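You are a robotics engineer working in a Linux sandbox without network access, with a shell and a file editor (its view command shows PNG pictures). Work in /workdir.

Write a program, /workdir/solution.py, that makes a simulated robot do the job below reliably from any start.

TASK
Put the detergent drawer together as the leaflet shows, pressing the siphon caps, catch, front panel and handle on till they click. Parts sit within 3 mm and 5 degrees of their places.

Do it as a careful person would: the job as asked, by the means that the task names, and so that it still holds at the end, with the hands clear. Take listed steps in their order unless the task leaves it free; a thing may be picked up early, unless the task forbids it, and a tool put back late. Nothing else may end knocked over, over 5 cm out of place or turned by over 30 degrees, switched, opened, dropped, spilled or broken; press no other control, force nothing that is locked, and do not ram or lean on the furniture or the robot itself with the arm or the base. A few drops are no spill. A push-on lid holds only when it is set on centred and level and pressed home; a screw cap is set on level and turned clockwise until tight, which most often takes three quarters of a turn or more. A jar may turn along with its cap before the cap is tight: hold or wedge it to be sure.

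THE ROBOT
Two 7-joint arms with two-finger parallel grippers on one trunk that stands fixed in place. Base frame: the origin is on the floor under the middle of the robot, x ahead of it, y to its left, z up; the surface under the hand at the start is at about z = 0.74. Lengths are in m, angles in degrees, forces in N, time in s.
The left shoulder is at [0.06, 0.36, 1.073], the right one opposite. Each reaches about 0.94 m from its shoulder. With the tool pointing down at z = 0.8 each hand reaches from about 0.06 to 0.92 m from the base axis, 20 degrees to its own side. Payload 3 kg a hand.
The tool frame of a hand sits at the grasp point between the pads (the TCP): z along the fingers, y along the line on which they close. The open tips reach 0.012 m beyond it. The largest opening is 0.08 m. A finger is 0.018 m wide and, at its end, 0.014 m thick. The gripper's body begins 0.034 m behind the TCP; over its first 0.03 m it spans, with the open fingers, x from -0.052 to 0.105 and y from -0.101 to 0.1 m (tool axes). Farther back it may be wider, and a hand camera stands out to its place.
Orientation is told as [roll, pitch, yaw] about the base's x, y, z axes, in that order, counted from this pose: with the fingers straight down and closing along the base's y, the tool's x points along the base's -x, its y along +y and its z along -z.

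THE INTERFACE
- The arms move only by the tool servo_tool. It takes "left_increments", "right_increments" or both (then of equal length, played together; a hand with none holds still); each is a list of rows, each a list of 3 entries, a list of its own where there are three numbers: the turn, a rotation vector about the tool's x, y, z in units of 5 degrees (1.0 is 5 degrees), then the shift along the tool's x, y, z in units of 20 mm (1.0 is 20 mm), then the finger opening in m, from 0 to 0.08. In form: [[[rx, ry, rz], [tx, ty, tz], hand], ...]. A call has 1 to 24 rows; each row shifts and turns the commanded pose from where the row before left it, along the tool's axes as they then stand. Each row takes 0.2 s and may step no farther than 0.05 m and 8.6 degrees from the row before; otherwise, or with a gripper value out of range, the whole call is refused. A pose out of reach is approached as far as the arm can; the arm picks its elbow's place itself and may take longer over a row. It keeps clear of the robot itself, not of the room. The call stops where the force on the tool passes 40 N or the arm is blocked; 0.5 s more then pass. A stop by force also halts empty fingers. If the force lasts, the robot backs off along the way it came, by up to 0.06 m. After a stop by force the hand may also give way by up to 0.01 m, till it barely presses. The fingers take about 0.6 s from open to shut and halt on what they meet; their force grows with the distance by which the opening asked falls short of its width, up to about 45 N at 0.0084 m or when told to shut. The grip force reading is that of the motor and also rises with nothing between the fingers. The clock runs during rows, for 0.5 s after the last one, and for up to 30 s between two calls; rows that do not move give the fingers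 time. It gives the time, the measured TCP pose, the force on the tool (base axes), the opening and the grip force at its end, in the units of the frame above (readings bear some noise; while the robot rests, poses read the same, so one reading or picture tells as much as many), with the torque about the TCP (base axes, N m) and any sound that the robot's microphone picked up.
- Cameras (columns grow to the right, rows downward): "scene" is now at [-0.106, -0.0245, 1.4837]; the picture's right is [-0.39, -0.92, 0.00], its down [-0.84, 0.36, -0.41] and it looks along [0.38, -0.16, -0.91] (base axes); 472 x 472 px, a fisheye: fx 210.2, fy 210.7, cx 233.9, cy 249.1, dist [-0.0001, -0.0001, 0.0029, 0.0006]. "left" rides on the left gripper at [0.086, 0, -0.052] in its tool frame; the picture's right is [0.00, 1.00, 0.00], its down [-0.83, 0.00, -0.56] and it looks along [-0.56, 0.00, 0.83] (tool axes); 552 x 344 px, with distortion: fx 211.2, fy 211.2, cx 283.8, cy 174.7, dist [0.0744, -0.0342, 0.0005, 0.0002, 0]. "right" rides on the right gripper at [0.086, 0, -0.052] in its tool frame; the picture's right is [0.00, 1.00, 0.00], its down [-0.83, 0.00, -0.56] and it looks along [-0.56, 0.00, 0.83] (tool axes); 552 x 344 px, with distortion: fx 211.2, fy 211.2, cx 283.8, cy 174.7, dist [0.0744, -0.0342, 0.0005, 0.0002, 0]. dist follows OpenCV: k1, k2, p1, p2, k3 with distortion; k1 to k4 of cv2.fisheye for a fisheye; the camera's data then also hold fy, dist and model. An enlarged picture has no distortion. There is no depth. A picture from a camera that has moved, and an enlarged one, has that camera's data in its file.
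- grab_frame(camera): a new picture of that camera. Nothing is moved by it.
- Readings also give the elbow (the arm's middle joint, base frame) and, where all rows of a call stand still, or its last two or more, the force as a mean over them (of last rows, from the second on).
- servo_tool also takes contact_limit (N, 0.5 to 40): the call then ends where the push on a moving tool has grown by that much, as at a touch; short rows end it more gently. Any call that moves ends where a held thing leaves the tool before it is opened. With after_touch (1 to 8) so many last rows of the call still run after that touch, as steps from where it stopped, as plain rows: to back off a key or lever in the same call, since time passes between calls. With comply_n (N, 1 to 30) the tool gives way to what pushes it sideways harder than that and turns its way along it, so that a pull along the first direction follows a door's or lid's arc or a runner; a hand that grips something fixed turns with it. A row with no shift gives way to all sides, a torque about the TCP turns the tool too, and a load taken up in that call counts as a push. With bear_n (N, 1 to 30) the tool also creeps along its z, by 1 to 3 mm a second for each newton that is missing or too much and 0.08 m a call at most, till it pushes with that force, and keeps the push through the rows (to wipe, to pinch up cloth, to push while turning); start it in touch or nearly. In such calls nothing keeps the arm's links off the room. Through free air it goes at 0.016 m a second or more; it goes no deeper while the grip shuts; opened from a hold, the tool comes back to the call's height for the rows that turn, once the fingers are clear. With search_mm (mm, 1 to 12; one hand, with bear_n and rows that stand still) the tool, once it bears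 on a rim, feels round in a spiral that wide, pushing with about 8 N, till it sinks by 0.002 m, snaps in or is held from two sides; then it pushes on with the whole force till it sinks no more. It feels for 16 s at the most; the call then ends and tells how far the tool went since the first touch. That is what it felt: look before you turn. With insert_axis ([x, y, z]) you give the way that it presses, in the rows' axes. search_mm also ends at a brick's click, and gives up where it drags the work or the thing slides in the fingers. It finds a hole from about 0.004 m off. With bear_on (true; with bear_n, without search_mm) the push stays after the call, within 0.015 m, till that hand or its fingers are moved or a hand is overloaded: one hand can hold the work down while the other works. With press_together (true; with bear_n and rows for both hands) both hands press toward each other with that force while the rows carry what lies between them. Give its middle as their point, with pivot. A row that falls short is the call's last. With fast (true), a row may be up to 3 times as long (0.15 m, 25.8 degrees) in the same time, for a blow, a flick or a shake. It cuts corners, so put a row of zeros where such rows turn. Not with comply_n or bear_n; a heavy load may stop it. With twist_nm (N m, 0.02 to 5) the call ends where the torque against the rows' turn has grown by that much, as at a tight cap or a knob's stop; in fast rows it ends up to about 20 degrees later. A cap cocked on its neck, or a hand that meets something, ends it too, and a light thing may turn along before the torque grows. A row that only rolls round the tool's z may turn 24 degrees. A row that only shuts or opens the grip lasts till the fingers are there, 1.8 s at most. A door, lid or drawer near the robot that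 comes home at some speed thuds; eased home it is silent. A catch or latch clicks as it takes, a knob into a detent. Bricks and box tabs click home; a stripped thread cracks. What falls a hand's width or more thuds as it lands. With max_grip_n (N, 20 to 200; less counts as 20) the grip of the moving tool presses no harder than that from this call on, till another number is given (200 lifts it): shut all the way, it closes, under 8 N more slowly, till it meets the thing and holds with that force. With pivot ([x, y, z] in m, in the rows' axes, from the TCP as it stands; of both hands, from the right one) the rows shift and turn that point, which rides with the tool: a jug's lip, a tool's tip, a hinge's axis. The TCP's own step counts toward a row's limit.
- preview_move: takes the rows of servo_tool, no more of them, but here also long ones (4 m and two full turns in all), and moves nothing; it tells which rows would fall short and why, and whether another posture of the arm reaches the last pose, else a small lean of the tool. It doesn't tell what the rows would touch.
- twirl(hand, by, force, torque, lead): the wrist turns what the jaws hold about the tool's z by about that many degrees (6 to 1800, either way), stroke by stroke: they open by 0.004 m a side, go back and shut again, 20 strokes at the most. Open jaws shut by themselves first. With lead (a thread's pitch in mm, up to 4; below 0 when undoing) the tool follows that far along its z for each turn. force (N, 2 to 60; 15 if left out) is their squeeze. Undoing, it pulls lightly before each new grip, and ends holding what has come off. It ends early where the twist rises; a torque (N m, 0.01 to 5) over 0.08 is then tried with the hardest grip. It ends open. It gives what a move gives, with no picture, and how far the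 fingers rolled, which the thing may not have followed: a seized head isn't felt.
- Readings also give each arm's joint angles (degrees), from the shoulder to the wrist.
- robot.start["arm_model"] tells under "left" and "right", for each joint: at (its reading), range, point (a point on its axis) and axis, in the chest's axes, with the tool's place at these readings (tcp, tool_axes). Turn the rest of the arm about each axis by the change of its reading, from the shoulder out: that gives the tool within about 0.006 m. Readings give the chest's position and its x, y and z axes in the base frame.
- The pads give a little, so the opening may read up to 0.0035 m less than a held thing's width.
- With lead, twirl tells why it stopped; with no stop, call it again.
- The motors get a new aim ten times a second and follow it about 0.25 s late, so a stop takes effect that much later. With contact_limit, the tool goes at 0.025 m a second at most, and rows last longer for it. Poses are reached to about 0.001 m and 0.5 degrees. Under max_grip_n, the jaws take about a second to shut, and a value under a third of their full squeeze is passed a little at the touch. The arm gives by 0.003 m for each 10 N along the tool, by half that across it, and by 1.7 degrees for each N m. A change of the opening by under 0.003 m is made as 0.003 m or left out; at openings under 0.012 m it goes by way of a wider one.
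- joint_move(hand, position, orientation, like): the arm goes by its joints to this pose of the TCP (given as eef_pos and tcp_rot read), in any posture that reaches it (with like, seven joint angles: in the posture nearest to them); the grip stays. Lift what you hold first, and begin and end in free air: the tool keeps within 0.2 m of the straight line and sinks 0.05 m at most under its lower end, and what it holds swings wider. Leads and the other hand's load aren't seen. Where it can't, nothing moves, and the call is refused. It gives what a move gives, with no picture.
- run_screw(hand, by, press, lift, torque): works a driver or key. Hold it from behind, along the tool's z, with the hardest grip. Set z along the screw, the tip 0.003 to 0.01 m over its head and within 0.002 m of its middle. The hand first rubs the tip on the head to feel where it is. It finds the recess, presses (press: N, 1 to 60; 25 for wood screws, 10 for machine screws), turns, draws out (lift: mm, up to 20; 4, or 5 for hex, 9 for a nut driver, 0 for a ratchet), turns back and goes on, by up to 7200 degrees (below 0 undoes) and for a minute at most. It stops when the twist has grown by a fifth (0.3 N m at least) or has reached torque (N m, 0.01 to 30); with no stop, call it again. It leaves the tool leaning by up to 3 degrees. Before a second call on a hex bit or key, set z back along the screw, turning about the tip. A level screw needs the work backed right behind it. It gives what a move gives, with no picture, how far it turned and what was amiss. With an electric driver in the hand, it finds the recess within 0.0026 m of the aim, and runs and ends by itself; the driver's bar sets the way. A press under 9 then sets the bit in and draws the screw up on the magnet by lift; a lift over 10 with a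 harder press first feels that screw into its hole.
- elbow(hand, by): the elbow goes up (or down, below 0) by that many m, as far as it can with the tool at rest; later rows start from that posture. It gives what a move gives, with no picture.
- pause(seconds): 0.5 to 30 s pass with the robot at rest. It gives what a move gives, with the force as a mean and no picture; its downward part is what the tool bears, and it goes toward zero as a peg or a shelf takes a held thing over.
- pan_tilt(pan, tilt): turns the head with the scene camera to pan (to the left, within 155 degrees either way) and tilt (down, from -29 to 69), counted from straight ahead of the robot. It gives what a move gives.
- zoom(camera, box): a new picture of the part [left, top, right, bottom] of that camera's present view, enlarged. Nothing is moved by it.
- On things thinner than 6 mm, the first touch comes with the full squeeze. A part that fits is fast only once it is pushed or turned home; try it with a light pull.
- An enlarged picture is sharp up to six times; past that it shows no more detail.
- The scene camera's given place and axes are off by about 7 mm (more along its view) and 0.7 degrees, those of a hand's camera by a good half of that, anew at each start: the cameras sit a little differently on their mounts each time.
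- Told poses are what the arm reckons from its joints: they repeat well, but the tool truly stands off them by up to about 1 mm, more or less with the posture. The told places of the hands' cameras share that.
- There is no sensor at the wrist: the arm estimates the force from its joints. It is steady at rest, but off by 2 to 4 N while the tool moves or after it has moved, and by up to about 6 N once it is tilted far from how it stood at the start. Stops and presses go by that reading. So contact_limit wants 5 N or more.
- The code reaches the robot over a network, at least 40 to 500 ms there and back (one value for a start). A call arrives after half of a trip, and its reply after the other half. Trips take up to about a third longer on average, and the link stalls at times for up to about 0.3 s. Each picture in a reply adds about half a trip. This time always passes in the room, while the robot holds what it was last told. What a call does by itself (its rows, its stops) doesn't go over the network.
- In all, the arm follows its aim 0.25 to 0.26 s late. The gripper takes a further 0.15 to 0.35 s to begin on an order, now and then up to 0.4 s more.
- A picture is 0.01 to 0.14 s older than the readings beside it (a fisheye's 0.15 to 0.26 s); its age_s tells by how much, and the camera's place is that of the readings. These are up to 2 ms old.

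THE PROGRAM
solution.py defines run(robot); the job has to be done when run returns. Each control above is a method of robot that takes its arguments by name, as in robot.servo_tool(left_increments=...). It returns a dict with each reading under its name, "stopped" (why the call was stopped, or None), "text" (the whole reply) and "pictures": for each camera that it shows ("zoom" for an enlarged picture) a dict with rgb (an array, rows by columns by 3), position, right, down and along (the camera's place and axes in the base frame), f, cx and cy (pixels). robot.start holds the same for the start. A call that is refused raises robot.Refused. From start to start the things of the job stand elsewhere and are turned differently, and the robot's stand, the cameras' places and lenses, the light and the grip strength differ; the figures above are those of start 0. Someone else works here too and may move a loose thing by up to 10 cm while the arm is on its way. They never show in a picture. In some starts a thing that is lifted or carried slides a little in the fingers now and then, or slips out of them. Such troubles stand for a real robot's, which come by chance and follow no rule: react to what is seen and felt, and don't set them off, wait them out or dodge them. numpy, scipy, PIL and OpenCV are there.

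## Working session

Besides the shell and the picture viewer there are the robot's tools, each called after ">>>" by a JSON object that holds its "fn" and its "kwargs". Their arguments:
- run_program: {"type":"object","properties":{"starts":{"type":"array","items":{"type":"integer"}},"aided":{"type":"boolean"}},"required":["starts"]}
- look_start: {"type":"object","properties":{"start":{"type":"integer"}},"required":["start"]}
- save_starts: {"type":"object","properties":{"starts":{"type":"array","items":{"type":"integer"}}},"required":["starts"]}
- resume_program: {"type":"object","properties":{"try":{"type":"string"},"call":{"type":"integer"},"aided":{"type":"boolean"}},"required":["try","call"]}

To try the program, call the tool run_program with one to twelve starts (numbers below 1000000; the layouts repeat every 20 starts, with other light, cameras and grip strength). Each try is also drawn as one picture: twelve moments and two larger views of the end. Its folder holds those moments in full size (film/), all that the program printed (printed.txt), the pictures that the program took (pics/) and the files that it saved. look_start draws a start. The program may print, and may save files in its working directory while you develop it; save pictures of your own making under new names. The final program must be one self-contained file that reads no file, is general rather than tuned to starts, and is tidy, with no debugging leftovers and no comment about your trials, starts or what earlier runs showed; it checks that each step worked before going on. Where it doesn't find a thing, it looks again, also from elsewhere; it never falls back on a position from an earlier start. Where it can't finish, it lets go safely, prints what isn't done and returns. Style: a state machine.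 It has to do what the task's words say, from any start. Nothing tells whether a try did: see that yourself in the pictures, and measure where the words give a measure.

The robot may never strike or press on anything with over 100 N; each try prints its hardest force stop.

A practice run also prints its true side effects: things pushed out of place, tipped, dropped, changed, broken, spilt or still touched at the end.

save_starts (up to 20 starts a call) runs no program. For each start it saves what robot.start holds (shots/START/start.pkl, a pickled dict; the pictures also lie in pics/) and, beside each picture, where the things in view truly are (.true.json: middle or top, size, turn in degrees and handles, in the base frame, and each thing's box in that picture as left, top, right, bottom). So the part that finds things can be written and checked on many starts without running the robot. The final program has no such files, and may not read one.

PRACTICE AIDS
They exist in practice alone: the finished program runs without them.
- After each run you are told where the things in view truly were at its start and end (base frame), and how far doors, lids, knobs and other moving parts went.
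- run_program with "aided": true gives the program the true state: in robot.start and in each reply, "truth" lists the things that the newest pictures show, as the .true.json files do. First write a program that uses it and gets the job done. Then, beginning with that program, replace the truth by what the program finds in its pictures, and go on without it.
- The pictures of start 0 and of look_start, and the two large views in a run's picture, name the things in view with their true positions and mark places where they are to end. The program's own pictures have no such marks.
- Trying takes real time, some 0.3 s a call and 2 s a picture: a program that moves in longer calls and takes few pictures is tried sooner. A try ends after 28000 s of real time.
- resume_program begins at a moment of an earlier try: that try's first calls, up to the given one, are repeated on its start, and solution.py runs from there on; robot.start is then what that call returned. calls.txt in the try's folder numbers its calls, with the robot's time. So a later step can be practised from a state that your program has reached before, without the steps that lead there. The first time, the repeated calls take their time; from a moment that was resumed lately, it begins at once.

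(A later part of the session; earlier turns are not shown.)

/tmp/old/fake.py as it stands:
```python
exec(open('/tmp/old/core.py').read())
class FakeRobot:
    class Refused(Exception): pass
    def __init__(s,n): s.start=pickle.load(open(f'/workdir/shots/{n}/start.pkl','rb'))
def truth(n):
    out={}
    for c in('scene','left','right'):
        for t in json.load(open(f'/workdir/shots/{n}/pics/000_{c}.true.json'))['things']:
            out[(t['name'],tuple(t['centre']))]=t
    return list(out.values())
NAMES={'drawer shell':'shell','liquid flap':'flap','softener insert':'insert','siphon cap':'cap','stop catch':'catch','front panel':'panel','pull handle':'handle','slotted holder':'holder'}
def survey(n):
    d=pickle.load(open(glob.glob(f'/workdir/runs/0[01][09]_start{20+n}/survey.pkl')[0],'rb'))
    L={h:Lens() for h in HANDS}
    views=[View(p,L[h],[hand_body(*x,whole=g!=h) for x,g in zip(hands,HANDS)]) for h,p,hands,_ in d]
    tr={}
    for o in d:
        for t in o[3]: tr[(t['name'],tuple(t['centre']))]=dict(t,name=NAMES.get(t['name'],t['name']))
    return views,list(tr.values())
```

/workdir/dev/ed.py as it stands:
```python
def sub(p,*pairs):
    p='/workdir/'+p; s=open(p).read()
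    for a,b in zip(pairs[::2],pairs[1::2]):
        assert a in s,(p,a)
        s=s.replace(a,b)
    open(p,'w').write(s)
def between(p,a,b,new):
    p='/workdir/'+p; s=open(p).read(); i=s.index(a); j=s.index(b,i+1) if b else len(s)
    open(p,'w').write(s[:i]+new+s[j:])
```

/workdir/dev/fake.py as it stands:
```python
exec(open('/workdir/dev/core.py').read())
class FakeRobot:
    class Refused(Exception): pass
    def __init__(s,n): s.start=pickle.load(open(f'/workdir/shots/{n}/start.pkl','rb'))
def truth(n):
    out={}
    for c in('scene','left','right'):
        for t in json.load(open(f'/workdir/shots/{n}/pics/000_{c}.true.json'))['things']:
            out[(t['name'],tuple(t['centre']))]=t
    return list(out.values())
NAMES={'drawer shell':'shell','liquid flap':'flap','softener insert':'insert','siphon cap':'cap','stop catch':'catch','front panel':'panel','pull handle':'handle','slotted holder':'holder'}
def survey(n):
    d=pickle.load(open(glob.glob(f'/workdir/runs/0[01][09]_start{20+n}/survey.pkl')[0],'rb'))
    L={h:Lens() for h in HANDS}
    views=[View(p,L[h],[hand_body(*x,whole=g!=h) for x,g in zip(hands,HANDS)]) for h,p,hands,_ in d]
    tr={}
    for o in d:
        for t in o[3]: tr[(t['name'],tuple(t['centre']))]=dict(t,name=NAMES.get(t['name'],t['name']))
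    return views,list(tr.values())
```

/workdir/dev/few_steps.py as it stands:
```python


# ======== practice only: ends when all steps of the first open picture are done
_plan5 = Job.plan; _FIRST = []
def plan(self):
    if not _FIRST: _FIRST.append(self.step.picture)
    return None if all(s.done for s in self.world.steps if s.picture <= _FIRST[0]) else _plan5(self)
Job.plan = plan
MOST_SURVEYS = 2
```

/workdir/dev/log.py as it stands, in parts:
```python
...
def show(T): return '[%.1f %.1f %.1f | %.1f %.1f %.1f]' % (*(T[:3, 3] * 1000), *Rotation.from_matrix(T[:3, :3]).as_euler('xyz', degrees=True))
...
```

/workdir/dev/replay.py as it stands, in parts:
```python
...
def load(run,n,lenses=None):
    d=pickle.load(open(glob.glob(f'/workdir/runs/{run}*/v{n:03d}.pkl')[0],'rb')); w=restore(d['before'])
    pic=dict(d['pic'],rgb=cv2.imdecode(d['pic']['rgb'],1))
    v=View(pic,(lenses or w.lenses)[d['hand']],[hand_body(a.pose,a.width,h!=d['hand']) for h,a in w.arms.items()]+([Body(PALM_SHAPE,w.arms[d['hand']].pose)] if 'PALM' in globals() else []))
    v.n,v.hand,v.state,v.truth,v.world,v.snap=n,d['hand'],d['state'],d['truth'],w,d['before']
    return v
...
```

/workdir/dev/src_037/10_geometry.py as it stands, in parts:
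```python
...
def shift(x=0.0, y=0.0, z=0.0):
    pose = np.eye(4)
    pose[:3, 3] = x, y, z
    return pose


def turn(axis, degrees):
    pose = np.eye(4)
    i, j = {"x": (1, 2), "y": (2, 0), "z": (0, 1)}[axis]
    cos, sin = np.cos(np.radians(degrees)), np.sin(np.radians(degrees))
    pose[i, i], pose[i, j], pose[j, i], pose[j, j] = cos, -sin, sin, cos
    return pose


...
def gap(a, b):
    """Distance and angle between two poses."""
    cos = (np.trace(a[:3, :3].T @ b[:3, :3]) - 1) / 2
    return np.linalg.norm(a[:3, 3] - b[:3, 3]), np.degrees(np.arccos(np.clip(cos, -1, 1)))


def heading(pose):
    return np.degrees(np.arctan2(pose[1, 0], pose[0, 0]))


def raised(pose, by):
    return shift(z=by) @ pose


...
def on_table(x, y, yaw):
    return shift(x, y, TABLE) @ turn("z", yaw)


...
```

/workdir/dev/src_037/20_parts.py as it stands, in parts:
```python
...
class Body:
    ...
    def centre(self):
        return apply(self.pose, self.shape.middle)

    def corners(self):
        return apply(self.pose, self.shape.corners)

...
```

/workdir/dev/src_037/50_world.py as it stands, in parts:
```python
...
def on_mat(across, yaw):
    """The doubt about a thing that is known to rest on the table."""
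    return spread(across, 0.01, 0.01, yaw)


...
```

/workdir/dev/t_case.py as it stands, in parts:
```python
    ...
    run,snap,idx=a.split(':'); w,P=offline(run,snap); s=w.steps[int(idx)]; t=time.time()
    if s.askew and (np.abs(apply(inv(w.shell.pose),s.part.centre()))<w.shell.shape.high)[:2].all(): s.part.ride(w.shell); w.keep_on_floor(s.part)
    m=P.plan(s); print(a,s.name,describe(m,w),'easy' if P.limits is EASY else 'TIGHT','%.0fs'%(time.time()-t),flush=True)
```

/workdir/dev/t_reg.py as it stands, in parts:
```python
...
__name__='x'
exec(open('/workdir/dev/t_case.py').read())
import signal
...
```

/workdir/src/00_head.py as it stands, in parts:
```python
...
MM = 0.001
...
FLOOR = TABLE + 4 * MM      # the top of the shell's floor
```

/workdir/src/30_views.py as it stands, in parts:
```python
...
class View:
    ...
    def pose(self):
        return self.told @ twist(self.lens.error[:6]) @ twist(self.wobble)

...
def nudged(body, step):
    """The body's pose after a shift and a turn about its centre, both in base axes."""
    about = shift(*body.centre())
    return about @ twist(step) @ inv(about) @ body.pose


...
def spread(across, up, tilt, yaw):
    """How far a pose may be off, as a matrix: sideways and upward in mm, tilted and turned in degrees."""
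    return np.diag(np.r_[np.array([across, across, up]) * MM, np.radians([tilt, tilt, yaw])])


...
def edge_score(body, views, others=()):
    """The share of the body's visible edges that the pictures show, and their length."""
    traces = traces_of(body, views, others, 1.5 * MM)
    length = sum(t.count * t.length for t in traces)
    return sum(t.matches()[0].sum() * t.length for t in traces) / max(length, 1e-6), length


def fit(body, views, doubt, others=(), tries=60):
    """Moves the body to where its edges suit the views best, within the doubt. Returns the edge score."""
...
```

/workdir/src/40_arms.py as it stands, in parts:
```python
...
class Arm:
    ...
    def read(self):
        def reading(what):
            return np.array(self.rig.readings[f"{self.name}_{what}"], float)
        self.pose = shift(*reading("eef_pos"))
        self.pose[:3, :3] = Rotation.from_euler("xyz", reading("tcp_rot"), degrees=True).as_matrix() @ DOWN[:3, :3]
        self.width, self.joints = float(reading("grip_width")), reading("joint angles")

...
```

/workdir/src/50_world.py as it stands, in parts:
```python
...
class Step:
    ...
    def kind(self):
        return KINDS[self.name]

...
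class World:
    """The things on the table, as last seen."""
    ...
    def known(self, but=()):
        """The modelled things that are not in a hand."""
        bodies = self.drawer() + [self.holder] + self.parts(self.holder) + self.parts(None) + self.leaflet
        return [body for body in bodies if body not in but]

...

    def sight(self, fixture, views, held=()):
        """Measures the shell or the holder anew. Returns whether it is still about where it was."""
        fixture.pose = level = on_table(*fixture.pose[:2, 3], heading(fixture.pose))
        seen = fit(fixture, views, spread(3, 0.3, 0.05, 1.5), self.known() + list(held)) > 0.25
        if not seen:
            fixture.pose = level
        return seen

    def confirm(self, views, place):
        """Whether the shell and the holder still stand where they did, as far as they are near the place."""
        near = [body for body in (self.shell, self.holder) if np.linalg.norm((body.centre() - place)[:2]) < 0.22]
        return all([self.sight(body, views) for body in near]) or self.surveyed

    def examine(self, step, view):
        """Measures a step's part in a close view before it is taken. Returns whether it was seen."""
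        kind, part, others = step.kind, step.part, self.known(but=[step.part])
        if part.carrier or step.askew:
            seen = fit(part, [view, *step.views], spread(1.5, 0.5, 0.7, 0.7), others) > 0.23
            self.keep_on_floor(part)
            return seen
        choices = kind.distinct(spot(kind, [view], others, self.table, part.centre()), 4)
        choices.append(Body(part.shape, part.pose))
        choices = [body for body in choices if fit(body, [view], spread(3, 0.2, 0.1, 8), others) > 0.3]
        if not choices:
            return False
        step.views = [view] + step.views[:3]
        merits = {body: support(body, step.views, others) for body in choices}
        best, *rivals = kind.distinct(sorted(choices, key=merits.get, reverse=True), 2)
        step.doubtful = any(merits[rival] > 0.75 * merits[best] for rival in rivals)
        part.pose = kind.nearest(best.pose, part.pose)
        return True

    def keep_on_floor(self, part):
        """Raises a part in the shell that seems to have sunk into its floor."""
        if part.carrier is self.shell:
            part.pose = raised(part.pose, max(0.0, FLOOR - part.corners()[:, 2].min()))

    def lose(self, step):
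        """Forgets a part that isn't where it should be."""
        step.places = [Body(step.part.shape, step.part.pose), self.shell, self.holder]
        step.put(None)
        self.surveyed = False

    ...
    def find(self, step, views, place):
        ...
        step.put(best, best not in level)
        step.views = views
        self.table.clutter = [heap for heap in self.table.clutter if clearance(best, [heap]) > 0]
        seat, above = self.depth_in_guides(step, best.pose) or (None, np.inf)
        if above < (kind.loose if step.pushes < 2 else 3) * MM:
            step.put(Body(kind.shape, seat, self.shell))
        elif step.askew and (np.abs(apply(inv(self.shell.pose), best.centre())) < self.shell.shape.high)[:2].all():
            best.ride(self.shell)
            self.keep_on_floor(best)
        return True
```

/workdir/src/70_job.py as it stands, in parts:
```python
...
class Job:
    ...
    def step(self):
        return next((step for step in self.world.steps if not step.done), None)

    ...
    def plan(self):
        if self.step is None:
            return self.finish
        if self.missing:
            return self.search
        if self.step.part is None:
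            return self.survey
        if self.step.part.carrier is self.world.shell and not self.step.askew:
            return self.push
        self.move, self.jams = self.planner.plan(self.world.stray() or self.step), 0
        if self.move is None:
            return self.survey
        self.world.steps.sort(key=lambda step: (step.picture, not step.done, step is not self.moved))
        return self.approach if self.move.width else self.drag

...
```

View /tmp/o.png

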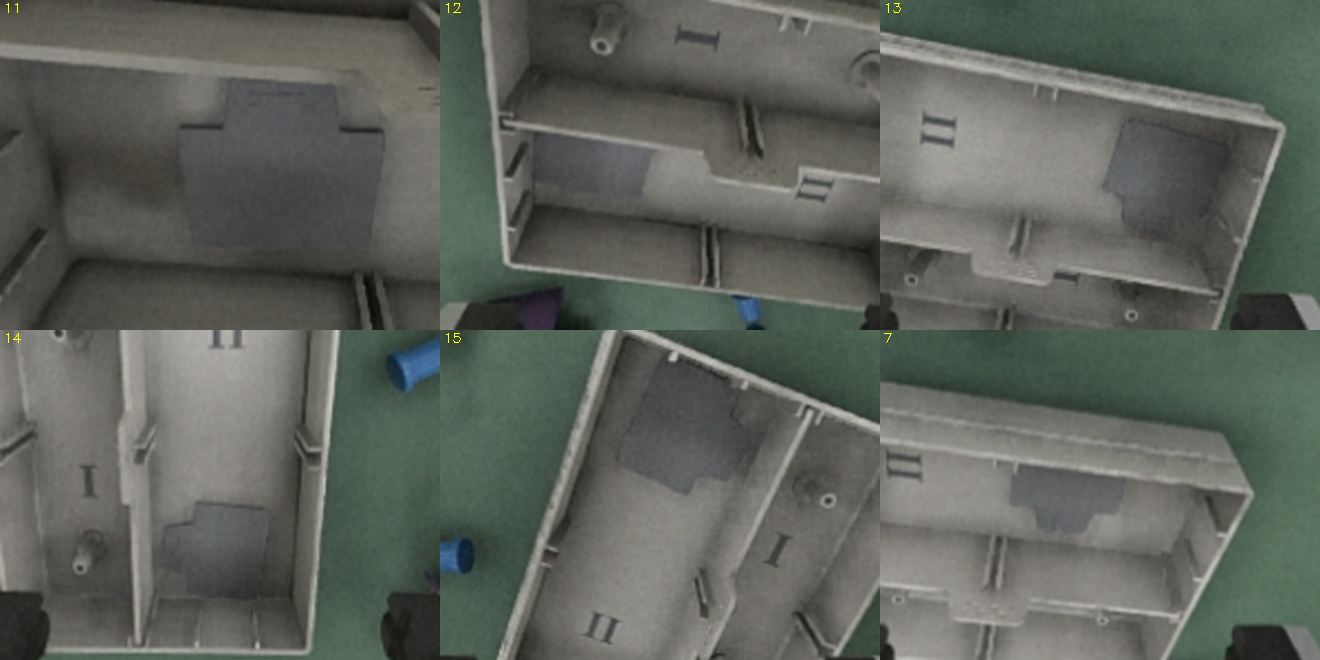

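```bash
cd /workdir && cat src/30_views.py
```

```text
# ---------------------------------------------------------------- pictures and edge fitting

@dataclass(eq=False)
class Lens:
    """What has been learnt about one camera: its mount's error, focal error and colour cast."""
    error: np.ndarray = field(default_factory=lambda: np.zeros(7))
    cast: np.ndarray = field(default_factory=lambda: np.zeros(2))


LENS_SPREAD = np.array([4 * MM] * 3 + [0.007] * 3 + [0.002])
WOBBLE = np.array([0.4 * MM] * 3 + [0.001] * 3)


def likeness(chroma, colour):
    """From 0 to 1: how well each chroma value fits a colour, which shade makes paler."""
    colour = np.array(colour, np.float32)
    size = float(colour @ colour)
    share = np.clip(chroma @ colour / size, 0.7, 1.8)[..., None] if size > 0.1 else 1.0
    spread = 0.11 + 0.09 * size ** 0.5
    return np.exp(-0.5 * ((chroma - share * colour) ** 2).sum(-1) / spread ** 2)


class View:
    """One picture of a hand camera, with what is needed to project into it."""

    def __init__(self, picture, lens, hidden_by=()):
        self.lens, self.hidden_by, self.wobble, self.play = lens, list(hidden_by), np.zeros(6), 1.0
        self.rgb = np.asarray(picture["rgb"])
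        self.size = np.array(self.rgb.shape[1::-1])
        self.told = shift(*picture["position"])
        axes = np.array([picture["right"], picture["down"], picture["along"]], float).T
        self.told[:3, :3] = Rotation.from_matrix(axes).as_matrix()
        self.f, self.middle = float(picture["f"]), np.array([picture["cx"], picture["cy"]], float)
        self.bend = tuple(picture.get("dist", (0.0, 0.0))[:2])
        self.smooth = cv2.GaussianBlur(self.rgb.astype(np.float32), (0, 0), 0.8) + 8
        self.unexplained = np.ones(self.rgb.shape[:2], np.float32)

    def pose(self):
        return self.told @ twist(self.lens.error[:6]) @ twist(self.wobble)

    def chroma(self, colours):
        return np.log(colours[..., ::2] / colours[..., 1:2]) - self.lens.cast.astype(np.float32)

    def project(self, points):
        """Pixels and depths of points in the base frame."""
        local = apply(inv(self.pose()), points)
        flat = local[..., :2] / np.maximum(local[..., 2:], 1e-3)
        square = np.minimum((flat ** 2).sum(-1, keepdims=True), 2.2)
        flat = flat * (1 + self.bend[0] * square + self.bend[1] * square ** 2)
        return flat * self.f * (1 + self.lens.error[6]) + self.middle, local[..., 2]

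    def inside(self, pixels, margin=0):
        return ((pixels >= margin) & (pixels <= self.size - 1 - margin)).all(-1)

    def sample(self, pixels, image=None):
        pixels = pixels.astype(np.float32)
        image = self.smooth if image is None else image
        return cv2.remap(image, pixels[..., 0], pixels[..., 1], cv2.INTER_LINEAR, borderMode=cv2.BORDER_REPLICATE)

    def learn_cast(self):
        """Takes the lens's colour cast from the mat."""
        for _ in range(2):
            chroma = self.chroma(self.smooth)
            mat = chroma[(chroma[..., 0] < -0.12) & (chroma[..., 1] < 0)]
            if len(mat) > 2000:
                self.lens.cast = self.lens.cast + np.median(mat, axis=0) - MAT

    def shares(self):
        """For each colour, how surely each pixel has that one rather than another."""
        chroma = self.chroma(self.smooth)
        fits = np.array([likeness(chroma, colour) ** 2 for colour in COLOURS])
        return dict(zip(COLOURS, (fits / (fits.sum(0) + 0.003)).astype(np.float32)))

    def explain(self, bodies):
        """Notes the pixels that lie on the edges and creases of these bodies."""
        points = np.vstack([apply(body.pose, body.shape.outline) for body in bodies])
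        for body in bodies:
            points = points[~body.hides(points, self.pose()[:3, 3], -0.3 * MM)]
        pixels, depth = self.project(points)
        self.unexplained = np.ones(self.rgb.shape[:2], np.float32)
        for pixel in np.round(4 * pixels[self.inside(pixels) & (depth > 0.02)]).astype(int).tolist():
            cv2.circle(self.unexplained, pixel, 7, 0.0, -1, shift=2)

    def covered(self, bodies, margin):
        """The pixels that show these bodies, grown by the margin, or a hand."""
        mask = np.zeros(self.rgb.shape[:2], np.uint8)
        for body in list(bodies) + self.hidden_by:
            for piece in body.shape.pieces:
                first, second = np.triu_indices(min(len(piece), 8), 1)
                along = np.linspace(0, 1, 3 + int(body.shape.radius / 0.03))[:, None, None]
                points = np.vstack([piece, *(piece[first] * along + piece[second] * (1 - along))])
                pixels, depth = self.project(apply(body.pose, points))
                ahead = (depth > 0.01) & (np.abs(pixels - self.middle) < 8 * self.f).all(1)
                if ahead.sum() > 2:
                    hull = cv2.convexHull(np.round(pixels[ahead]).astype(np.int32))
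                    grown = (1.5 * MM if body in self.hidden_by else margin) * self.f / np.median(depth[ahead])
                    cv2.fillConvexPoly(mask, hull, 1)
                    cv2.polylines(mask, [hull], True, 1, int(np.clip(2 * grown, 1, 80)))
        return mask


class Trace:
    """A body's visible edge points in one view, each with the picture's edges found across it."""
    PEAKS = 4

    def __init__(self, view, body, others, reach, most=400):
        self.view, self.body = view, body
        shape, eye = body.shape, view.pose()[:3, 3]
        toward = unit(apply(inv(body.pose), eye) - shape.points)
        facing = np.stack([(shape.one * toward).sum(1), (shape.two * toward).sum(1)], 1)
        rim = (facing > 0).sum(1) == 1
        world = apply(body.pose, shape.points)
        pixels, depth = view.project(world)
        keep = (rim | (shape.sharp & (facing > 0).all(1))) & view.inside(pixels, 4) & (depth > 0.02)
        keep = np.flatnonzero(keep & (np.abs((shape.tangents * toward).sum(1)) < 0.95))
        thinning = max(1.0, len(keep) / (2 * most))
        keep = keep[np.arange(0, len(keep) - 0.5, thinning).astype(int)]
        keep = keep[~body.hides(world[keep], eye)]
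        for other in others:
            if other is not body:
                keep = keep[~other.hides(world[keep], eye)]
        for other in view.hidden_by:
            keep = keep[~other.hides(world[keep], eye, 1.5 * MM)]
        self.count, self.index = len(keep), keep
        self.world, self.pixels, self.rim = world[keep], pixels[keep], rim[keep]
        self.scale = view.f / depth[keep]
        self.length = shape.step * thinning
        if self.count:
            self._search(facing[keep], reach)

    def _search(self, facing, reach):
        view, shape, axes = self.view, self.body.shape, self.body.pose[:3, :3]
        one, two = shape.one[self.index] @ axes.T, shape.two[self.index] @ axes.T
        first = np.where(self.rim, facing[:, 0] > 0, one[:, 2] > two[:, 2])[:, None]
        main, other = np.where(first, one, two), np.where(first, two, one)
        along = view.project(self.world + shape.tangents[self.index] @ axes.T * MM)[0] - self.pixels
        outward = unit(other - main * (main * other).sum(1, keepdims=True))
        normal = unit(along[:, ::-1] * (1, -1))
        side = ((view.project(self.world + outward * MM)[0] - self.pixels) * normal).sum(1, keepdims=True)
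        self.normal = np.where(side < 0, -normal, normal)

        span = int(np.clip(reach * np.median(self.scale), 3, 90)) + 4
        across = np.arange(-span, span + 1.0)
        line = self.pixels[:, None] + self.normal[:, None] * across[:, None]
        stride = along * np.where(shape.sharp[self.index], 0.4, 0.2)[:, None] * shape.step / MM
        colours = np.mean([view.sample(line + k * stride[:, None]) for k in (-1, -0.5, 0, 0.5, 1)], 0)
        slope = colours[:, 2:] - colours[:, :-2]
        steep = np.linalg.norm(slope, axis=2)
        before, here, after = steep[:, 1:-3], steep[:, 2:-2], steep[:, 3:-1]
        peak = (here > before) & (here >= after) & view.inside(line[:, 3:-3], 2)
        offset = across[3:-3] + 0.5 * (after - before) / np.maximum(2 * here - before - after, 1e-6)

        own = likeness(view.chroma(colours), shape.colour)
        darker = np.log(colours[:, 1:-5].sum(2) / colours[:, 5:-1].sum(2))
        lit = (main[:, 2] > 0.7) & (~self.rim | (shape.colour == WHITE and axes[2, 2] > 0.7))
        contrast = np.where(lit[:, None], np.maximum(darker, -0.15 * darker), 0.8 * np.abs(darker))
        contrast = contrast + self.rim[:, None] * 0.4 * np.maximum(own[:, :-6] - own[:, 6:], 0)
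        fitting = np.maximum(own[:, :-6], own[:, 1:-5])
        strength = peak * np.minimum(1, 0.1 + 2 * fitting) * contrast ** 2 / (contrast ** 2 + 0.08 ** 2)
        strength *= 0.5 + 0.5 * contrast / (contrast + 0.25)
        best = np.argsort(-strength, axis=1)[:, :self.PEAKS + span // 12]
        self.strength = np.take_along_axis(strength, best, 1)
        self.offset = np.where(self.strength > 0, np.take_along_axis(offset, best, 1), 1e3)
        self.noise = np.hypot(0.5, 0.3 * MM * self.scale)

    def gradients(self):
        """Pixels that each edge moves for a step of the body (base axes) and of the lens."""
        camera = self.view.pose()
        local = apply(inv(camera), self.world)
        radial = (self.normal * local[:, :2]).sum(1)
        pull = np.c_[self.normal, -radial / local[:, 2]] * self.scale[:, None]
        force = pull @ camera[:3, :3].T
        by_body = np.c_[force, np.cross(self.world - self.body.centre(), force)]
        return by_body, np.c_[-pull, -np.cross(local, pull), radial * self.scale]

    def matches(self, moved=0.0, slack=0.0):
        """The weight and offset of the best edge near each point, after it has moved by so many pixels."""
        width = np.hypot(self.noise * 1.3, slack * self.scale)[:, None]
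        rest = self.offset - np.asarray(moved)[..., None]
        weight = self.strength * np.exp(-0.5 * (rest / width) ** 2)
        total = weight.sum(-1) + 1e-9
        return weight.max(-1), (weight * rest).sum(-1) / total

    def trust(self):
        return min(1.0, self.length / 0.012) / self.noise ** 2


def nudged(body, step):
    """The body's pose after a shift and a turn about its centre, both in base axes."""
    about = shift(*body.centre())
    return about @ twist(step) @ inv(about) @ body.pose


def offset_from(body, pose):
    """The step that leads from the given pose to the body's."""
    about = shift(*apply(pose, body.shape.middle))
    return untwist(inv(about) @ body.pose @ inv(pose) @ about)


def spread(across, up, tilt, yaw):
    """How far a pose may be off, as a matrix: sideways and upward in mm, tilted and turned in degrees."""
    return np.diag(np.r_[np.array([across, across, up]) * MM, np.radians([tilt, tilt, yaw])])


def on_mat(across, yaw):
    """The doubt about a thing that is known to rest on the table."""
    return spread(across, 0.01, 0.01, yaw)


def slide_in(tool, body, slip, swing, cant):
    """How far a body may be off in the fingers: it slips (mm), swings and cants (degrees) between the pads."""
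    axes, lever = tool[:3, :3], body.centre() - tool[:3, 3]
    turns = axes * np.radians([cant, swing, min(cant, 0.7)])
    slips = axes * np.array([slip, max(0.6, 0.85 * cant), slip]) * MM
    return np.block([[slips, np.cross(turns.T, lever).T], [np.zeros((3, 3)), turns]])


def traces_of(body, views, others, reach):
    return [t for t in (Trace(v, body, others, reach) for v in views) if t.count >= 5]


def edge_score(body, views, others=()):
    """The share of the body's visible edges that the pictures show, and their length."""
    traces = traces_of(body, views, others, 1.5 * MM)
    length = sum(t.count * t.length for t in traces)
    return sum(t.matches()[0].sum() * t.length for t in traces) / max(length, 1e-6), length


def fit(body, views, doubt, others=(), tries=60):
    """Moves the body to where its edges suit the views best, within the doubt. Returns the edge score."""
    start, sizes = body.pose.copy(), np.linalg.norm(doubt, axis=1)
    reach = 2 * (sizes[:3].max() + sizes[3:].max() * body.shape.radius * 0.7)
    random = np.random.default_rng(0)
    coarse = np.geomspace(max(reach / 5, 0.4 * MM), 0.3 * MM, 9)
    for count, slacks in ((tries, coarse), (1, (0.6 * MM, 0.3 * MM, 0, 0)), (1, (0, 0))):
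        traces = traces_of(body, views, others, reach if count > 1 else 2.5 * MM)
        if not traces:
            return 0.0
        slopes = [t.gradients()[0] @ doubt for t in traces]
        done = np.linalg.solve(doubt, offset_from(body, start))
        steps = random.normal(size=(count, 6)) * (np.arange(count) > 0)[:, None]
        for slack in slacks:
            normal, target, gain = np.tile(np.eye(6), (count, 1, 1)), -(done + steps), 0.0
            for trace, slope in zip(traces, slopes):
                weight, rest = trace.matches(steps @ slope.T, slack)
                gain = gain + weight.sum(1) * trace.length / 0.012
                weight = weight * trace.trust()
                normal += (weight @ (slope[:, :, None] * slope[:, None]).reshape(-1, 36)).reshape(-1, 6, 6)
                target += (weight * rest) @ slope
            steps = steps + np.linalg.solve(normal, target[..., None])[..., 0]
        best = np.argmax(gain - 0.05 * ((done + steps) ** 2).sum(1))
        body.pose = nudged(body, doubt @ steps[best])
    return edge_score(body, views, others)[0]


def support(body, views, others=()):
    """The length of the body's edges that the views bear out beyond chance, each view being fitted on its own."""
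    total = 0.0
    for view in views:
        seen = Body(body.shape, body.pose)
        fit(seen, [view], spread(0.7, 0.3, 0.2, 1), others, 6)
        for trace in traces_of(seen, [view], others, 1.5 * MM):
            total += (trace.matches()[0] - 0.2) @ view.sample(trace.pixels[None], view.unexplained)[0] * trace.length
    return total


def pin(view, body, doubt, others=()):
    """Moves the view, not the body, till the body's edges suit it. Returns the edge score."""
    seen = Body(body.shape, body.pose.copy())
    score = fit(seen, [view], doubt, [other for other in others if other is not body])
    view.wobble = untwist(inv(view.told @ twist(view.lens.error[:6])) @ body.pose @ inv(seen.pose) @ view.pose())
    return score


def adjust(doubts, views, others=(), lenses=(), slacks=(0.6 * MM, 0.3 * MM, 0)):
    """Fits the bodies and the given lenses together. Each view may stand off its told place a little."""
    bodies, lenses = list(doubts), list(lenses)
    starts = [b.pose.copy() for b in bodies]
    others = bodies + [other for other in others if other not in bodies]
    scales = block_diag(*doubts.values(), *[np.diag(LENS_SPREAD)] * len(lenses),
                        *[np.diag(WOBBLE * view.play) for view in views])
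    at_lens = 6 * len(bodies)
    at_view = at_lens + 7 * len(lenses)
    for slack in slacks:
        done = [offset_from(body, start) for body, start in zip(bodies, starts)]
        done += [lens.error for lens in lenses] + [view.wobble for view in views]
        done = np.linalg.solve(scales, np.concatenate(done))
        traces, slopes = [], []
        for i, body in enumerate(bodies):
            for trace in traces_of(body, views, others, 2.5 * slack + 2 * MM):
                by_body, by_lens = trace.gradients()
                k = at_view + 6 * views.index(trace.view)
                slope = np.zeros((trace.count, len(scales)))
                slope[:, 6 * i:6 * i + 6], slope[:, k:k + 6] = by_body, by_lens[:, :6]
                if trace.view.lens in lenses:
                    j = at_lens + 7 * lenses.index(trace.view.lens)
                    slope[:, j:j + 7] = by_lens
                traces.append(trace)
                slopes.append(slope @ scales)
        step = np.zeros(len(scales))
        for _ in range(5):
            normal, target = np.eye(len(scales)), -(done + step)
            for trace, slope in zip(traces, slopes):
                weight, rest = trace.matches(slope @ step, slack)
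                normal += slope.T @ (slope * (weight * trace.trust())[:, None])
                target += slope.T @ (weight * trace.trust() * rest)
            step += np.linalg.solve(normal, target)
        step = scales @ step
        for body, pose in [(body, nudged(body, step[6 * i:6 * i + 6])) for i, body in enumerate(bodies)]:
            body.pose = pose
        for i, lens in enumerate(lenses):
            lens.error = lens.error + step[at_lens + 7 * i:at_lens + 7 * i + 7]
        for i, view in enumerate(views):
            view.wobble = view.wobble + step[at_view + 6 * i:at_view + 6 * i + 6]
```

```bash
cd /workdir && cat src/25_kinds.py; grep -n "def resting" -A8 src/*.py; grep -n "def on_table" -A4 src/*.py
```

```text
@dataclass(eq=False)
class Kind:
    """What is known of one kind of part. Lengths are in mm."""
    shape: Shape
    grips: list                 # (middle of the pads, axis of closing, width); the first is the plain one, for seating
    turns: tuple = (0, 180)     # yaws that leave it looking the same
    rests: list = ()            # the attitudes it rests in on the table, each with the yaws to try
    falls: list = ()            # further such attitudes, which only a fall brings about
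    stand: np.ndarray = None    # a plate's place in the holder
    entry: float = 0.0          # how far above its seat it first meets the drawer
    loose: float = 0.0          # how far above its seat it may be let go
    bite: float = 0.0           # for a part that clicks: below this height it is in its guides
    detour: tuple = ()          # (backward offset, height) points that it passes on its way down
    crown: tuple = ()           # where fingertips can press it home

    @property
    def is_plate(self):
        return self.stand is not None

    def lying(self):
        """The attitudes in which it rests on a side."""
        return [rest @ turn("z", spin) for rest, _ in self.rests if lean_of(rest) > 45 for spin in self.turns]

    def standing(self):
        """The upright attitude, if it can stand on its own."""
        return [rest for rest, _ in self.rests if rest[2, 2] > 0.9]

    def nearest(self, pose, to):
        """Of the poses in which the part looks the same, the one that is turned the least from the other."""
        return min((pose @ turn("z", spin) for spin in self.turns), key=lambda same: gap(same, to)[1])

    def distinct(self, bodies, count):
        """The first so many of the bodies that differ clearly from each other."""
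        kept = []
        for body in bodies:
            alike = (np.linalg.norm(body.centre() - other.centre()) < 0.25 * self.shape.radius
                     and gap(self.nearest(body.pose, other.pose), other.pose)[1] < 30 for other in kept)
            if len(kept) < count and not any(alike):
                kept.append(body)
        return kept


def rests(*attitudes):
    return [(turn(axis, degrees), np.arange(0, span, 15)) for axis, degrees, span in attitudes]


def plate_kind(name, stand, entry, half, tab, depth):
    """A plate may be pinched by its faces near the rim, or from edge to edge."""
    grips = [((0, 0, z), "y", 3) for z in (depth, 57)] + [((half - 7, 0, 22), "y", 3)]
    grips += [((x, 0, z), "y", 3) for x in (half - 9, 0.55 * half) for z in (7, 38)]
    grips += [((x, 0, 31), "z", 62) for x in (0, 12)] + [((x, 0, 22.5), "z", 45) for x in np.arange(tab + 12, half, 19)]
    grips += [((0, 0, z), "x", 2 * half) for z in (9, 22, 35) if half < 35]
    return Kind(SHAPES[name], grips, rests=rests(("x", 90, 360)), stand=stand, entry=entry, loose=26, crown=(0, 0, 62))


SHELL = Kind(SHAPES["shell"], turns=(0,),
             grips=[((x, y, 45), "x", 3) for x in (-78.5, 78.5) for y in (-80, -35, 35, 80)]
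             + [((x, y, 45), "y", 3) for x, y in ((-22, -108.5), (-6, 108.5), (50, 108.5))])
KINDS = {
    "long divider": plate_kind("long divider", shift(0, 0, 0.01), 46, 106.5, 21, 57),
    "flap": plate_kind("flap", shift(-0.058, -0.055, 0.01), 62, 43, 21.5, 51),
    "short divider": plate_kind("short divider", shift(0.0575, -0.055, 0.01), 62, 31, 17, 51),
    "cap": Kind(SHAPES["cap"], [((0, 0, 27.5), "x", 21), ((0, 0, 12), "x", 16), ((0, 0, 16.5), "z", 33)],
                tuple(range(0, 360, 30)), rests(("x", 0, 1), ("x", 85, 360), ("x", 180, 1)),
                entry=24, loose=12, bite=17, crown=(0, 0, 33)),
    "insert": Kind(SHAPES["insert"],
                   [((0, 0, 54.5), "x", 4), ((0, 0, 24), "x", 60), ((0, 30, 36), "x", 62), ((28.4, 0, 7), "x", 3),
                    ((28.4, 0, 17), "y", 64), ((0, 44, 40.5), "z", 3)],
                   rests=rests(("x", 0, 180), ("y", 88.5, 360)), falls=rests(("y", 148.2, 360), ("x", 62.9, 360)),
                   entry=46, loose=20, crown=(0, 0, 60)),
    "catch": Kind(SHAPES["catch"],
                  [((0, 0, 20), "y", 16), ((0, 0, 22), "x", 28), ((0, 0, 12), "y", 16), ((0, 0, 15.5), "z", 31)],
                  rests=rests(("x", 0, 180), ("x", 90, 360), ("y", 90, 360)),
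                  entry=17, loose=8, bite=12, crown=(0, 0, 31)),
    "panel": Kind(SHAPES["panel"],
                  [((0, 0, 46.5), "y", 7), ((0, 0, 26.5), "z", 53), ((0, 0, 7), "y", 7)]
                  + [((side * 67.25, 0, 66), "x", 55.5) for side in (-1, 1)]
                  + [((side * x, 0, z), "y", 7) for side in (-1, 1) for x, z in ((52, 69), (86, 69), (86, 9))],
                  (0,), rests(("x", 0, 360), ("x", 90, 360), ("x", -90, 360)), stand=shift(0, 0.055, 0.01),
                  entry=48, loose=28, bite=34, crown=(0, 0, 53),
                  detour=((-2, 52), (-2, 45), (2, 45), (2, 44.5), (1, 38))),
    "handle": Kind(SHAPES["handle"],
                   [((x, 0, 20), "y", 29) for x in (0, -25, 25)] + [((x, 0, 13), "yz", 39) for x in (-25, 25)]
                   + [grip for x in (0, -32, 32) for grip in (((x, 8, 14), "z", 28), ((x, 8, 7), "y", 13))],
                   (0,), rests(("x", 0, 360), ("x", -90, 360), ("x", 180, 360)), rests(("x", 48.4, 360)),
                   entry=28, loose=12, bite=20, crown=(0, 8, 28)),
}

# The leaflet's steps: the picture that shows it, the part, and its seat in the frame of the shell (front toward -y).
LEAFLET = [
    (2, "long divider", shift(0.012, 0, 0.004) @ turn("z", 90)),
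    (3, "flap", shift(-0.03325, 0, 0.004)),
    (3, "short divider", shift(0.04525, 0, 0.004)),
    (4, "cap", shift(0.045, 0.07, 0.007)),
    (4, "cap", shift(0.045, -0.055, 0.007)),
    (5, "insert", shift(0.04525, -0.05425, 0.004)),
    (6, "catch", shift(-0.035, 0.1085, 0.033)),
    (7, "panel", shift(0, -0.12125, 0.002)),
    (8, "handle", shift(0, -0.12925, 0.05)),
]
src/35_finding.py:118:def resting(shape, rest, x, y, yaw):
src/35_finding.py-119-    """The pose of a shape that rests on the table in the given attitude, with its middle over x, y."""
src/35_finding.py-120-    pose = turn("z", yaw) @ rest
src/35_finding.py-121-    middle = apply(pose, shape.middle)
src/35_finding.py-122-    return shift(x - middle[0], y - middle[1], TABLE - apply(pose, shape.corners)[:, 2].min()) @ pose
src/35_finding.py-123-
src/35_finding.py-124-
src/35_finding.py-125-def match_outline(kind, views, known, seed):
src/35_finding.py-126-    """The resting poses near the seed whose outlines cover the most of the part's colour, best first.
src/10_geometry.py:60:def on_table(x, y, yaw):
src/10_geometry.py-61-    return shift(x, y, TABLE) @ turn("z", yaw)
src/10_geometry.py-62-
src/10_geometry.py-63-
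src/10_geometry.py-64-def unit(vectors):
```

```bash
cd /workdir && cat dev/ed.py && cat > /tmp/t1.py <<'EOF'
exec(open('/workdir/dev/replay.py').read())
vs=[load('040_start268',n) for n in (12,13,14,15)]
w=vs[0].world
print(show(w.shell.pose))
for i in range(4):
    p=w.shell.pose
    w.shell.pose=on_table(*p[:2,3],heading(p))
    s=fit(w.shell,vs,spread(3,0.3,0.05,1.5),w.known()); print('%.2f'%s,show(w.shell.pose))
EOF
python3 /tmp/t1.py
```

```text
def sub(p,*pairs):
    p='/workdir/'+p; s=open(p).read()
    for a,b in zip(pairs[::2],pairs[1::2]):
        assert a in s,(p,a)
        s=s.replace(a,b)
    open(p,'w').write(s)
def between(p,a,b,new):
    p='/workdir/'+p; s=open(p).read(); i=s.index(a); j=s.index(b,i+1) if b else len(s)
    open(p,'w').write(s[:i]+new+s[j:])
[682.6 -238.1 740.0 | -0.03 0.00 -9.33]
0.32 [681.5 -228.9 739.9 | 0.00 -0.01 -10.84]
0.53 [682.9 -222.1 739.9 | 0.01 -0.02 -10.84]
0.53 [682.9 -222.1 739.9 | 0.00 -0.02 -10.84]
0.53 [682.9 -222.1 739.9 | 0.00 -0.02 -10.84]
```

```bash
cd /workdir && cat > /tmp/e.py <<'EOF'
exec(open('/workdir/dev/ed.py').read())
between('src/50_world.py','    def sight(self','    def confirm(','''    def sight(self, fixture, views, held=()):
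        """Measures the shell or the holder anew, till the fit comes to rest. Returns whether it could be seen."""
        before = on_table(*fixture.pose[:2, 3], heading(fixture.pose))
        for _ in range(3):
            fixture.pose = start = on_table(*fixture.pose[:2, 3], heading(fixture.pose))
            score = fit(fixture, views, spread(3, 0.3, 0.05, 1.5), self.known() + list(held))
            if score > 0.25 and gap(start, fixture.pose)[0] < 4 * MM:
                return True
        fixture.pose = before
        return False

''')
between('src/50_world.py','    def keep_on_floor(','    def lose(','''    def keep_on_floor(self, step):
        """Corrects a part in the shell that seems sunk into its floor, or a plate that seems nearly flat on it."""
        part = step.part
        if part.carrier is self.shell:
            slant = np.cross(part.pose[:3, 1], (0, 0, np.copysign(1, part.pose[2, 1])))
            flat = step.kind.is_plate and np.linalg.norm(slant) < 0.05 and part.centre()[2] < FLOOR + 4 * MM
            part.pose = nudged(part, np.r_[0, 0, 0, slant * flat])
            sunk = FLOOR - part.corners()[:, 2].min()
            part.pose = raised(part.pose, sunk if flat else max(0.0, sunk))

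''')
sub('src/50_world.py','self.keep_on_floor(part)','self.keep_on_floor(step)','self.keep_on_floor(best)','self.keep_on_floor(step)')
sub('dev/t_case.py','w.keep_on_floor(s.part)','w.keep_on_floor(s)')
EOF
python3 /tmp/e.py; grep -n "def ride" -B3 -A8 src/*.py; grep -n "pose.setter" -B6 -A5 src/*.py; python3 dev/build.py dev/log.py dev/resume.py dev/few_steps.py
```

```text
src/20_parts.py-109-    def pose(self, pose):
src/20_parts.py-110-        self.local = pose if self.carrier is None else inv(self.carrier.pose) @ pose
src/20_parts.py-111-
src/20_parts.py:112:    def ride(self, carrier):
src/20_parts.py-113-        pose, self.carrier = self.pose, carrier
src/20_parts.py-114-        self.pose = pose
src/20_parts.py-115-
src/20_parts.py-116-    def centre(self):
src/20_parts.py-117-        return apply(self.pose, self.shape.middle)
src/20_parts.py-118-
src/20_parts.py-119-    def corners(self):
src/20_parts.py-120-        return apply(self.pose, self.shape.corners)
src/20_parts.py-102-        self.shape, self.local, self.carrier = shape, local, carrier
src/20_parts.py-103-
src/20_parts.py-104-    @property
src/20_parts.py-105-    def pose(self):
src/20_parts.py-106-        return self.local if self.carrier is None else self.carrier.pose @ self.local
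src/20_parts.py-107-
src/20_parts.py:108:    @pose.setter
src/20_parts.py-109-    def pose(self, pose):
src/20_parts.py-110-        self.local = pose if self.carrier is None else inv(self.carrier.pose) @ pose
src/20_parts.py-111-
src/20_parts.py-112-    def ride(self, carrier):
src/20_parts.py-113-        pose, self.carrier = self.pose, carrier
2676 lines
```

```bash
cd /workdir && cat > dev/t_sight.py <<'EOF'
"""how often sight() accepts a wrong pose of a displaced shell/holder"""
exec(open('/workdir/dev/replay.py').read())
rng=np.random.default_rng(1); res=collections.Counter(); t=time.time()
def old(w,fixture,views,held=()):
    fixture.pose = level = on_table(*fixture.pose[:2, 3], heading(fixture.pose))
    return fit(fixture, views, spread(3, 0.3, 0.05, 1.5), w.known() + list(held)) > 0.25
for run in ['038_start%d'%k for k in range(260,268)]:
    fs=sorted(glob.glob('/workdir/runs/%s/v*.pkl'%run))
    cand=[]
    for f in fs:
        d=pickle.load(open(f,'rb'))
        if d['state']=='check' or (d['state']=='approach' and d['before']['move'] and d['before']['move'][1]>=0 and d['before']['parts'][d['before']['move'][1]][0]=='holder'): cand.append(int(f[-7:-4]))
    for n in rng.choice(cand,5,replace=False):
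        v=load(run,int(n)); w=v.world; fx=w.shell if v.state=='check' else w.holder
        old(w,fx,[v]); true=fx.pose.copy()
        for k in range(5):
            r=rng.uniform(0.008,0.06); a=rng.uniform(0,6.3); off=shift(r*np.cos(a),r*np.sin(a))@true@turn('z',rng.normal()*3)
            for name,fn in (('old',old),('new',World.sight)):
                fx.pose=off; seen=fn(w,fx,[v]); right=gap(fx.pose,true)[0]<2.5*MM
                res[v.state,name,'unseen' if not seen else 'right' if right else 'WRONG']+=1
                if seen and not right and name=='new': print(run,n,v.state,'%.2f of %.2f'%(edge_score(fx,[v],w.known())[0],(setattr(fx,'pose',true),edge_score(fx,[v],w.known())[0])[1]),flush=True)
for k in sorted(res): print(k,res[k])
print(time.time()-t)
EOF
timeout 560 python3 dev/t_sight.py
```

```text
038_start260 26 approach 0.40 of 0.83
038_start260 26 approach 0.35 of 0.83
038_start260 26 approach 0.41 of 0.83
038_start260 26 approach 0.35 of 0.83
038_start260 9 approach 0.34 of 0.80
038_start260 9 approach 0.27 of 0.80
038_start260 71 approach 0.41 of 0.81
038_start260 71 approach 0.67 of 0.81
038_start260 25 check 0.25 of 0.45
038_start261 9 approach 0.35 of 0.73
038_start261 14 approach 0.27 of 0.62
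038_start261 23 check 0.29 of 0.58
038_start261 55 check 0.36 of 0.54
038_start261 44 approach 0.30 of 0.74
038_start262 18 check 0.26 of 0.56
038_start262 36 check 0.39 of 0.67
038_start262 9 approach 0.30 of 0.73
038_start262 60 check 0.43 of 0.60
038_start262 60 check 0.52 of 0.60
038_start263 19 approach 0.26 of 0.63
038_start263 19 approach 0.50 of 0.63
038_start264 53 check 0.37 of 0.58
038_start264 53 check 0.37 of 0.58
038_start264 45 approach 0.40 of 0.81
038_start264 45 approach 0.33 of 0.81
038_start264 45 approach 0.56 of 0.81
038_start264 45 approach 0.32 of 0.81
038_start264 9 approach 0.28 of 0.80
038_start264 9 approach 0.44 of 0.80
038_start265 71 check 0.40 of 0.53
038_start265 71 check 0.34 of 0.53
038_start265 22 check 0.26 of 0.51
038_start265 22 check 0.27 of 0.51
038_start265 18 approach 0.27 of 0.63
038_start265 18 approach 0.27 of 0.63
038_start266 19 approach 0.43 of 0.61
038_start266 19 approach 0.37 of 0.61
038_start266 19 approach 0.28 of 0.61
038_start266 18 check 0.28 of 0.52
038_start266 50 check 0.25 of 0.62
038_start266 50 check 0.25 of 0.62
038_start266 9 approach 0.32 of 0.80
038_start266 9 approach 0.48 of 0.80
038_start266 14 approach 0.26 of 0.62
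038_start266 14 approach 0.43 of 0.62
038_start266 14 approach 0.34 of 0.62
038_start267 14 approach 0.27 of 0.63
038_start267 14 approach 0.42 of 0.63
038_start267 14 approach 0.27 of 0.63
038_start267 94 approach 0.56 of 0.74
038_start267 94 approach 0.56 of 0.74
038_start267 65 check 0.33 of 0.62
('approach', 'new', 'WRONG') 35
('approach', 'new', 'right') 10
('approach', 'new', 'unseen') 45
('approach', 'old', 'WRONG') 33
('approach', 'old', 'right') 5
('approach', 'old', 'unseen') 52
('check', 'new', 'WRONG') 17
('check', 'new', 'right') 13
('check', 'new', 'unseen') 80
('check', 'old', 'WRONG') 16
('check', 'old', 'right') 5
('check', 'old', 'unseen') 89
36.4038782119751
```

```bash
cd /workdir && ls runs/038_start260 | grep -v '^[sv][0-9]'; cat runs/038_start260/printed.txt | head; python3 - <<'EOF'
import glob,pickle,re,numpy as np
for run in sorted(glob.glob('/workdir/runs/0[1-3]*')):
    fs=sorted(glob.glob(run+'/s[0-9]*.pkl'))
    if len(fs)<20: continue
    prev=None; out=[]
    for f in fs:
        try: d=pickle.load(open(f,'rb'))
        except Exception as e: continue
        if not isinstance(d,dict) or 'shell' not in d: continue
        if prev is not None:
            for k in ('shell','holder'):
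                m=np.linalg.norm((d[k]-prev[k])[:2,3])
                if m>0.008 and m<0.3 and 'slide' not in f: out.append('%s %s %.0f'%(f.split('/')[-1][:-4],k,m*1e3))
        prev=d
    if out: print(run.split('/')[-1],out)
EOF
```

```text
calls.txt
film
film.png
log.txt
pics
printed.txt
solution.py
table.pkl
The drawer is put together.
015_start42 ['s206_plan shell 63']
015_start43 ['s142_plan shell 101']
016_start71 ['s055_plan shell 123']
017_start71 ['s058_plan shell 122']
017_start74 ['s026_plan shell 157']
017_start76 ['s154_check shell 10', 's233_plan shell 68']
017_start78 ['s090_plan shell 60']
017_start79 ['s120_plan shell 27']
019_start80 ['s085_plan shell 45']
019_start82 ['s097_plan shell 56']
019_start83 ['s326_plan shell 57']
019_start86 ['s1022_plan shell 99', 's104_search shell 100', 's1052_plan shell 100', 's129_plan shell 100', 's377_plan shell 100']
019_start87 ['s189_plan shell 289']
022_start110 ['s023_approach holder 8']
022_start111 ['s062_plan shell 122']
022_start114 ['s030_plan shell 156']
022_start115 ['s021_approach holder 10']
022_start116 ['s069_plan shell 62', 's110_plan shell 12', 's110_plan holder 119']
022_start118 ['s091_plan shell 60']
022_start119 ['s024_approach holder 9']
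023_start116 ['s133_plan holder 12', 's153_plan holder 13', 's186_plan holder 8']
026_start122 ['s195_plan shell 56']
026_start123 ['s275_plan shell 99']
030_start142 ['s415_plan shell 57', 's440_plan shell 72']
030_start143 ['s277_plan shell 45']
030_start147 ['s513_plan shell 40']
032_start140 ['s238_plan shell 59', 's238_plan holder 23', 's311_plan shell 33', 's384_plan shell 40', 's440_plan shell 36', 's492_plan shell 31', 's492_plan holder 25', 's969_plan shell 142']
033_start150 ['s191_plan shell 59']
033_start151 ['s052_plan shell 100', 's192_plan shell 28']
033_start152 ['s024_approach holder 12']
033_start153 ['s022_approach holder 9']
033_start154 ['s037_plan shell 74', 's046_plan shell 134']
033_start156 ['s358_plan shell 9', 's373_plan shell 45']
033_start157 ['s132_plan shell 72']
033_start158 ['s095_plan shell 65']
034_start177 ['s030_plan shell 77']
036_start223 ['s219_plan shell 43']
036_start227 ['s089_plan shell 85']
036_start237 ['s137_plan shell 85']
036_start238 ['s091_plan shell 61']
037_start231 ['s054_plan shell 100', 's205_plan shell 28']
037_start234 ['s028_plan shell 158', 's079_plan shell 39', 's090_plan shell 44']
037_start236 ['s268_check shell 8']
037_start243 ['s165_plan shell 68', 's207_plan shell 41', 's207_plan holder 26']
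038_start263 ['s231_plan shell 44']
038_start271 ['s056_plan shell 123']
```

```bash
cd /workdir && cat > /tmp/e.py <<'EOF'
exec(open('/workdir/dev/ed.py').read())
between('src/50_world.py','    def sight(self','    def confirm(','''    def sight(self, fixture, views, held=()):
        """Measures the shell or the holder anew, allowing for a push. Returns whether it could be seen."""
        bodies, level = self.known() + list(held), on_table(*fixture.pose[:2, 3], heading(fixture.pose))
        found = [(0.25, level)]
        for push in (0, 10, 25):
            fixture.pose = level
            if push:
                fit(fixture, views, on_mat(push, 3), bodies, 8 * push)
            found.append((fit(fixture, views, spread(3, 0.3, 0.05, 1.5), bodies) - 0.06 * (push > 0), fixture.pose))
        score, fixture.pose = max(found, key=lambda entry: entry[0])
        return score > 0.25

''')
EOF
python3 /tmp/e.py; sed -i 's/r=rng.uniform(0.008,0.06)/r=rng.uniform(0.008,0.06) if k else 0.002/; s/res\[v.state,name,/res[v.state,name,k>0,/' dev/t_sight.py; timeout 560 python3 dev/t_sight.py
```

```text
038_start260 9 approach 0.50 of 0.80
038_start260 9 approach 0.49 of 0.80
038_start260 71 approach 0.41 of 0.81
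038_start260 25 check 0.32 of 0.45
038_start261 18 check 0.32 of 0.48
038_start261 55 check 0.36 of 0.54
038_start261 55 check 0.36 of 0.54
038_start262 9 approach 0.48 of 0.73
038_start263 9 approach 0.47 of 0.73
038_start263 9 approach 0.47 of 0.73
038_start263 9 approach 0.47 of 0.73
038_start263 9 approach 0.47 of 0.73
038_start264 19 approach 0.29 of 0.85
038_start264 53 check 0.37 of 0.58
038_start264 53 check 0.42 of 0.58
038_start265 23 approach 0.25 of 0.63
038_start265 71 check 0.40 of 0.53
038_start265 71 check 0.34 of 0.53
038_start266 59 check 0.47 of 0.52
038_start267 19 approach 0.47 of 0.84
038_start267 94 approach 0.36 of 0.74
038_start267 60 check 0.33 of 0.64
('approach', 'new', False, 'right') 18
('approach', 'new', True, 'WRONG') 12
('approach', 'new', True, 'right') 60
('approach', 'old', False, 'right') 18
('approach', 'old', True, 'WRONG') 31
('approach', 'old', True, 'right') 7
('approach', 'old', True, 'unseen') 34
('check', 'new', False, 'right') 22
('check', 'new', True, 'WRONG') 10
('check', 'new', True, 'right') 73
('check', 'new', True, 'unseen') 5
('check', 'old', False, 'right') 22
('check', 'old', True, 'WRONG') 15
('check', 'old', True, 'right') 5
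('check', 'old', True, 'unseen') 68
83.61243200302124
```

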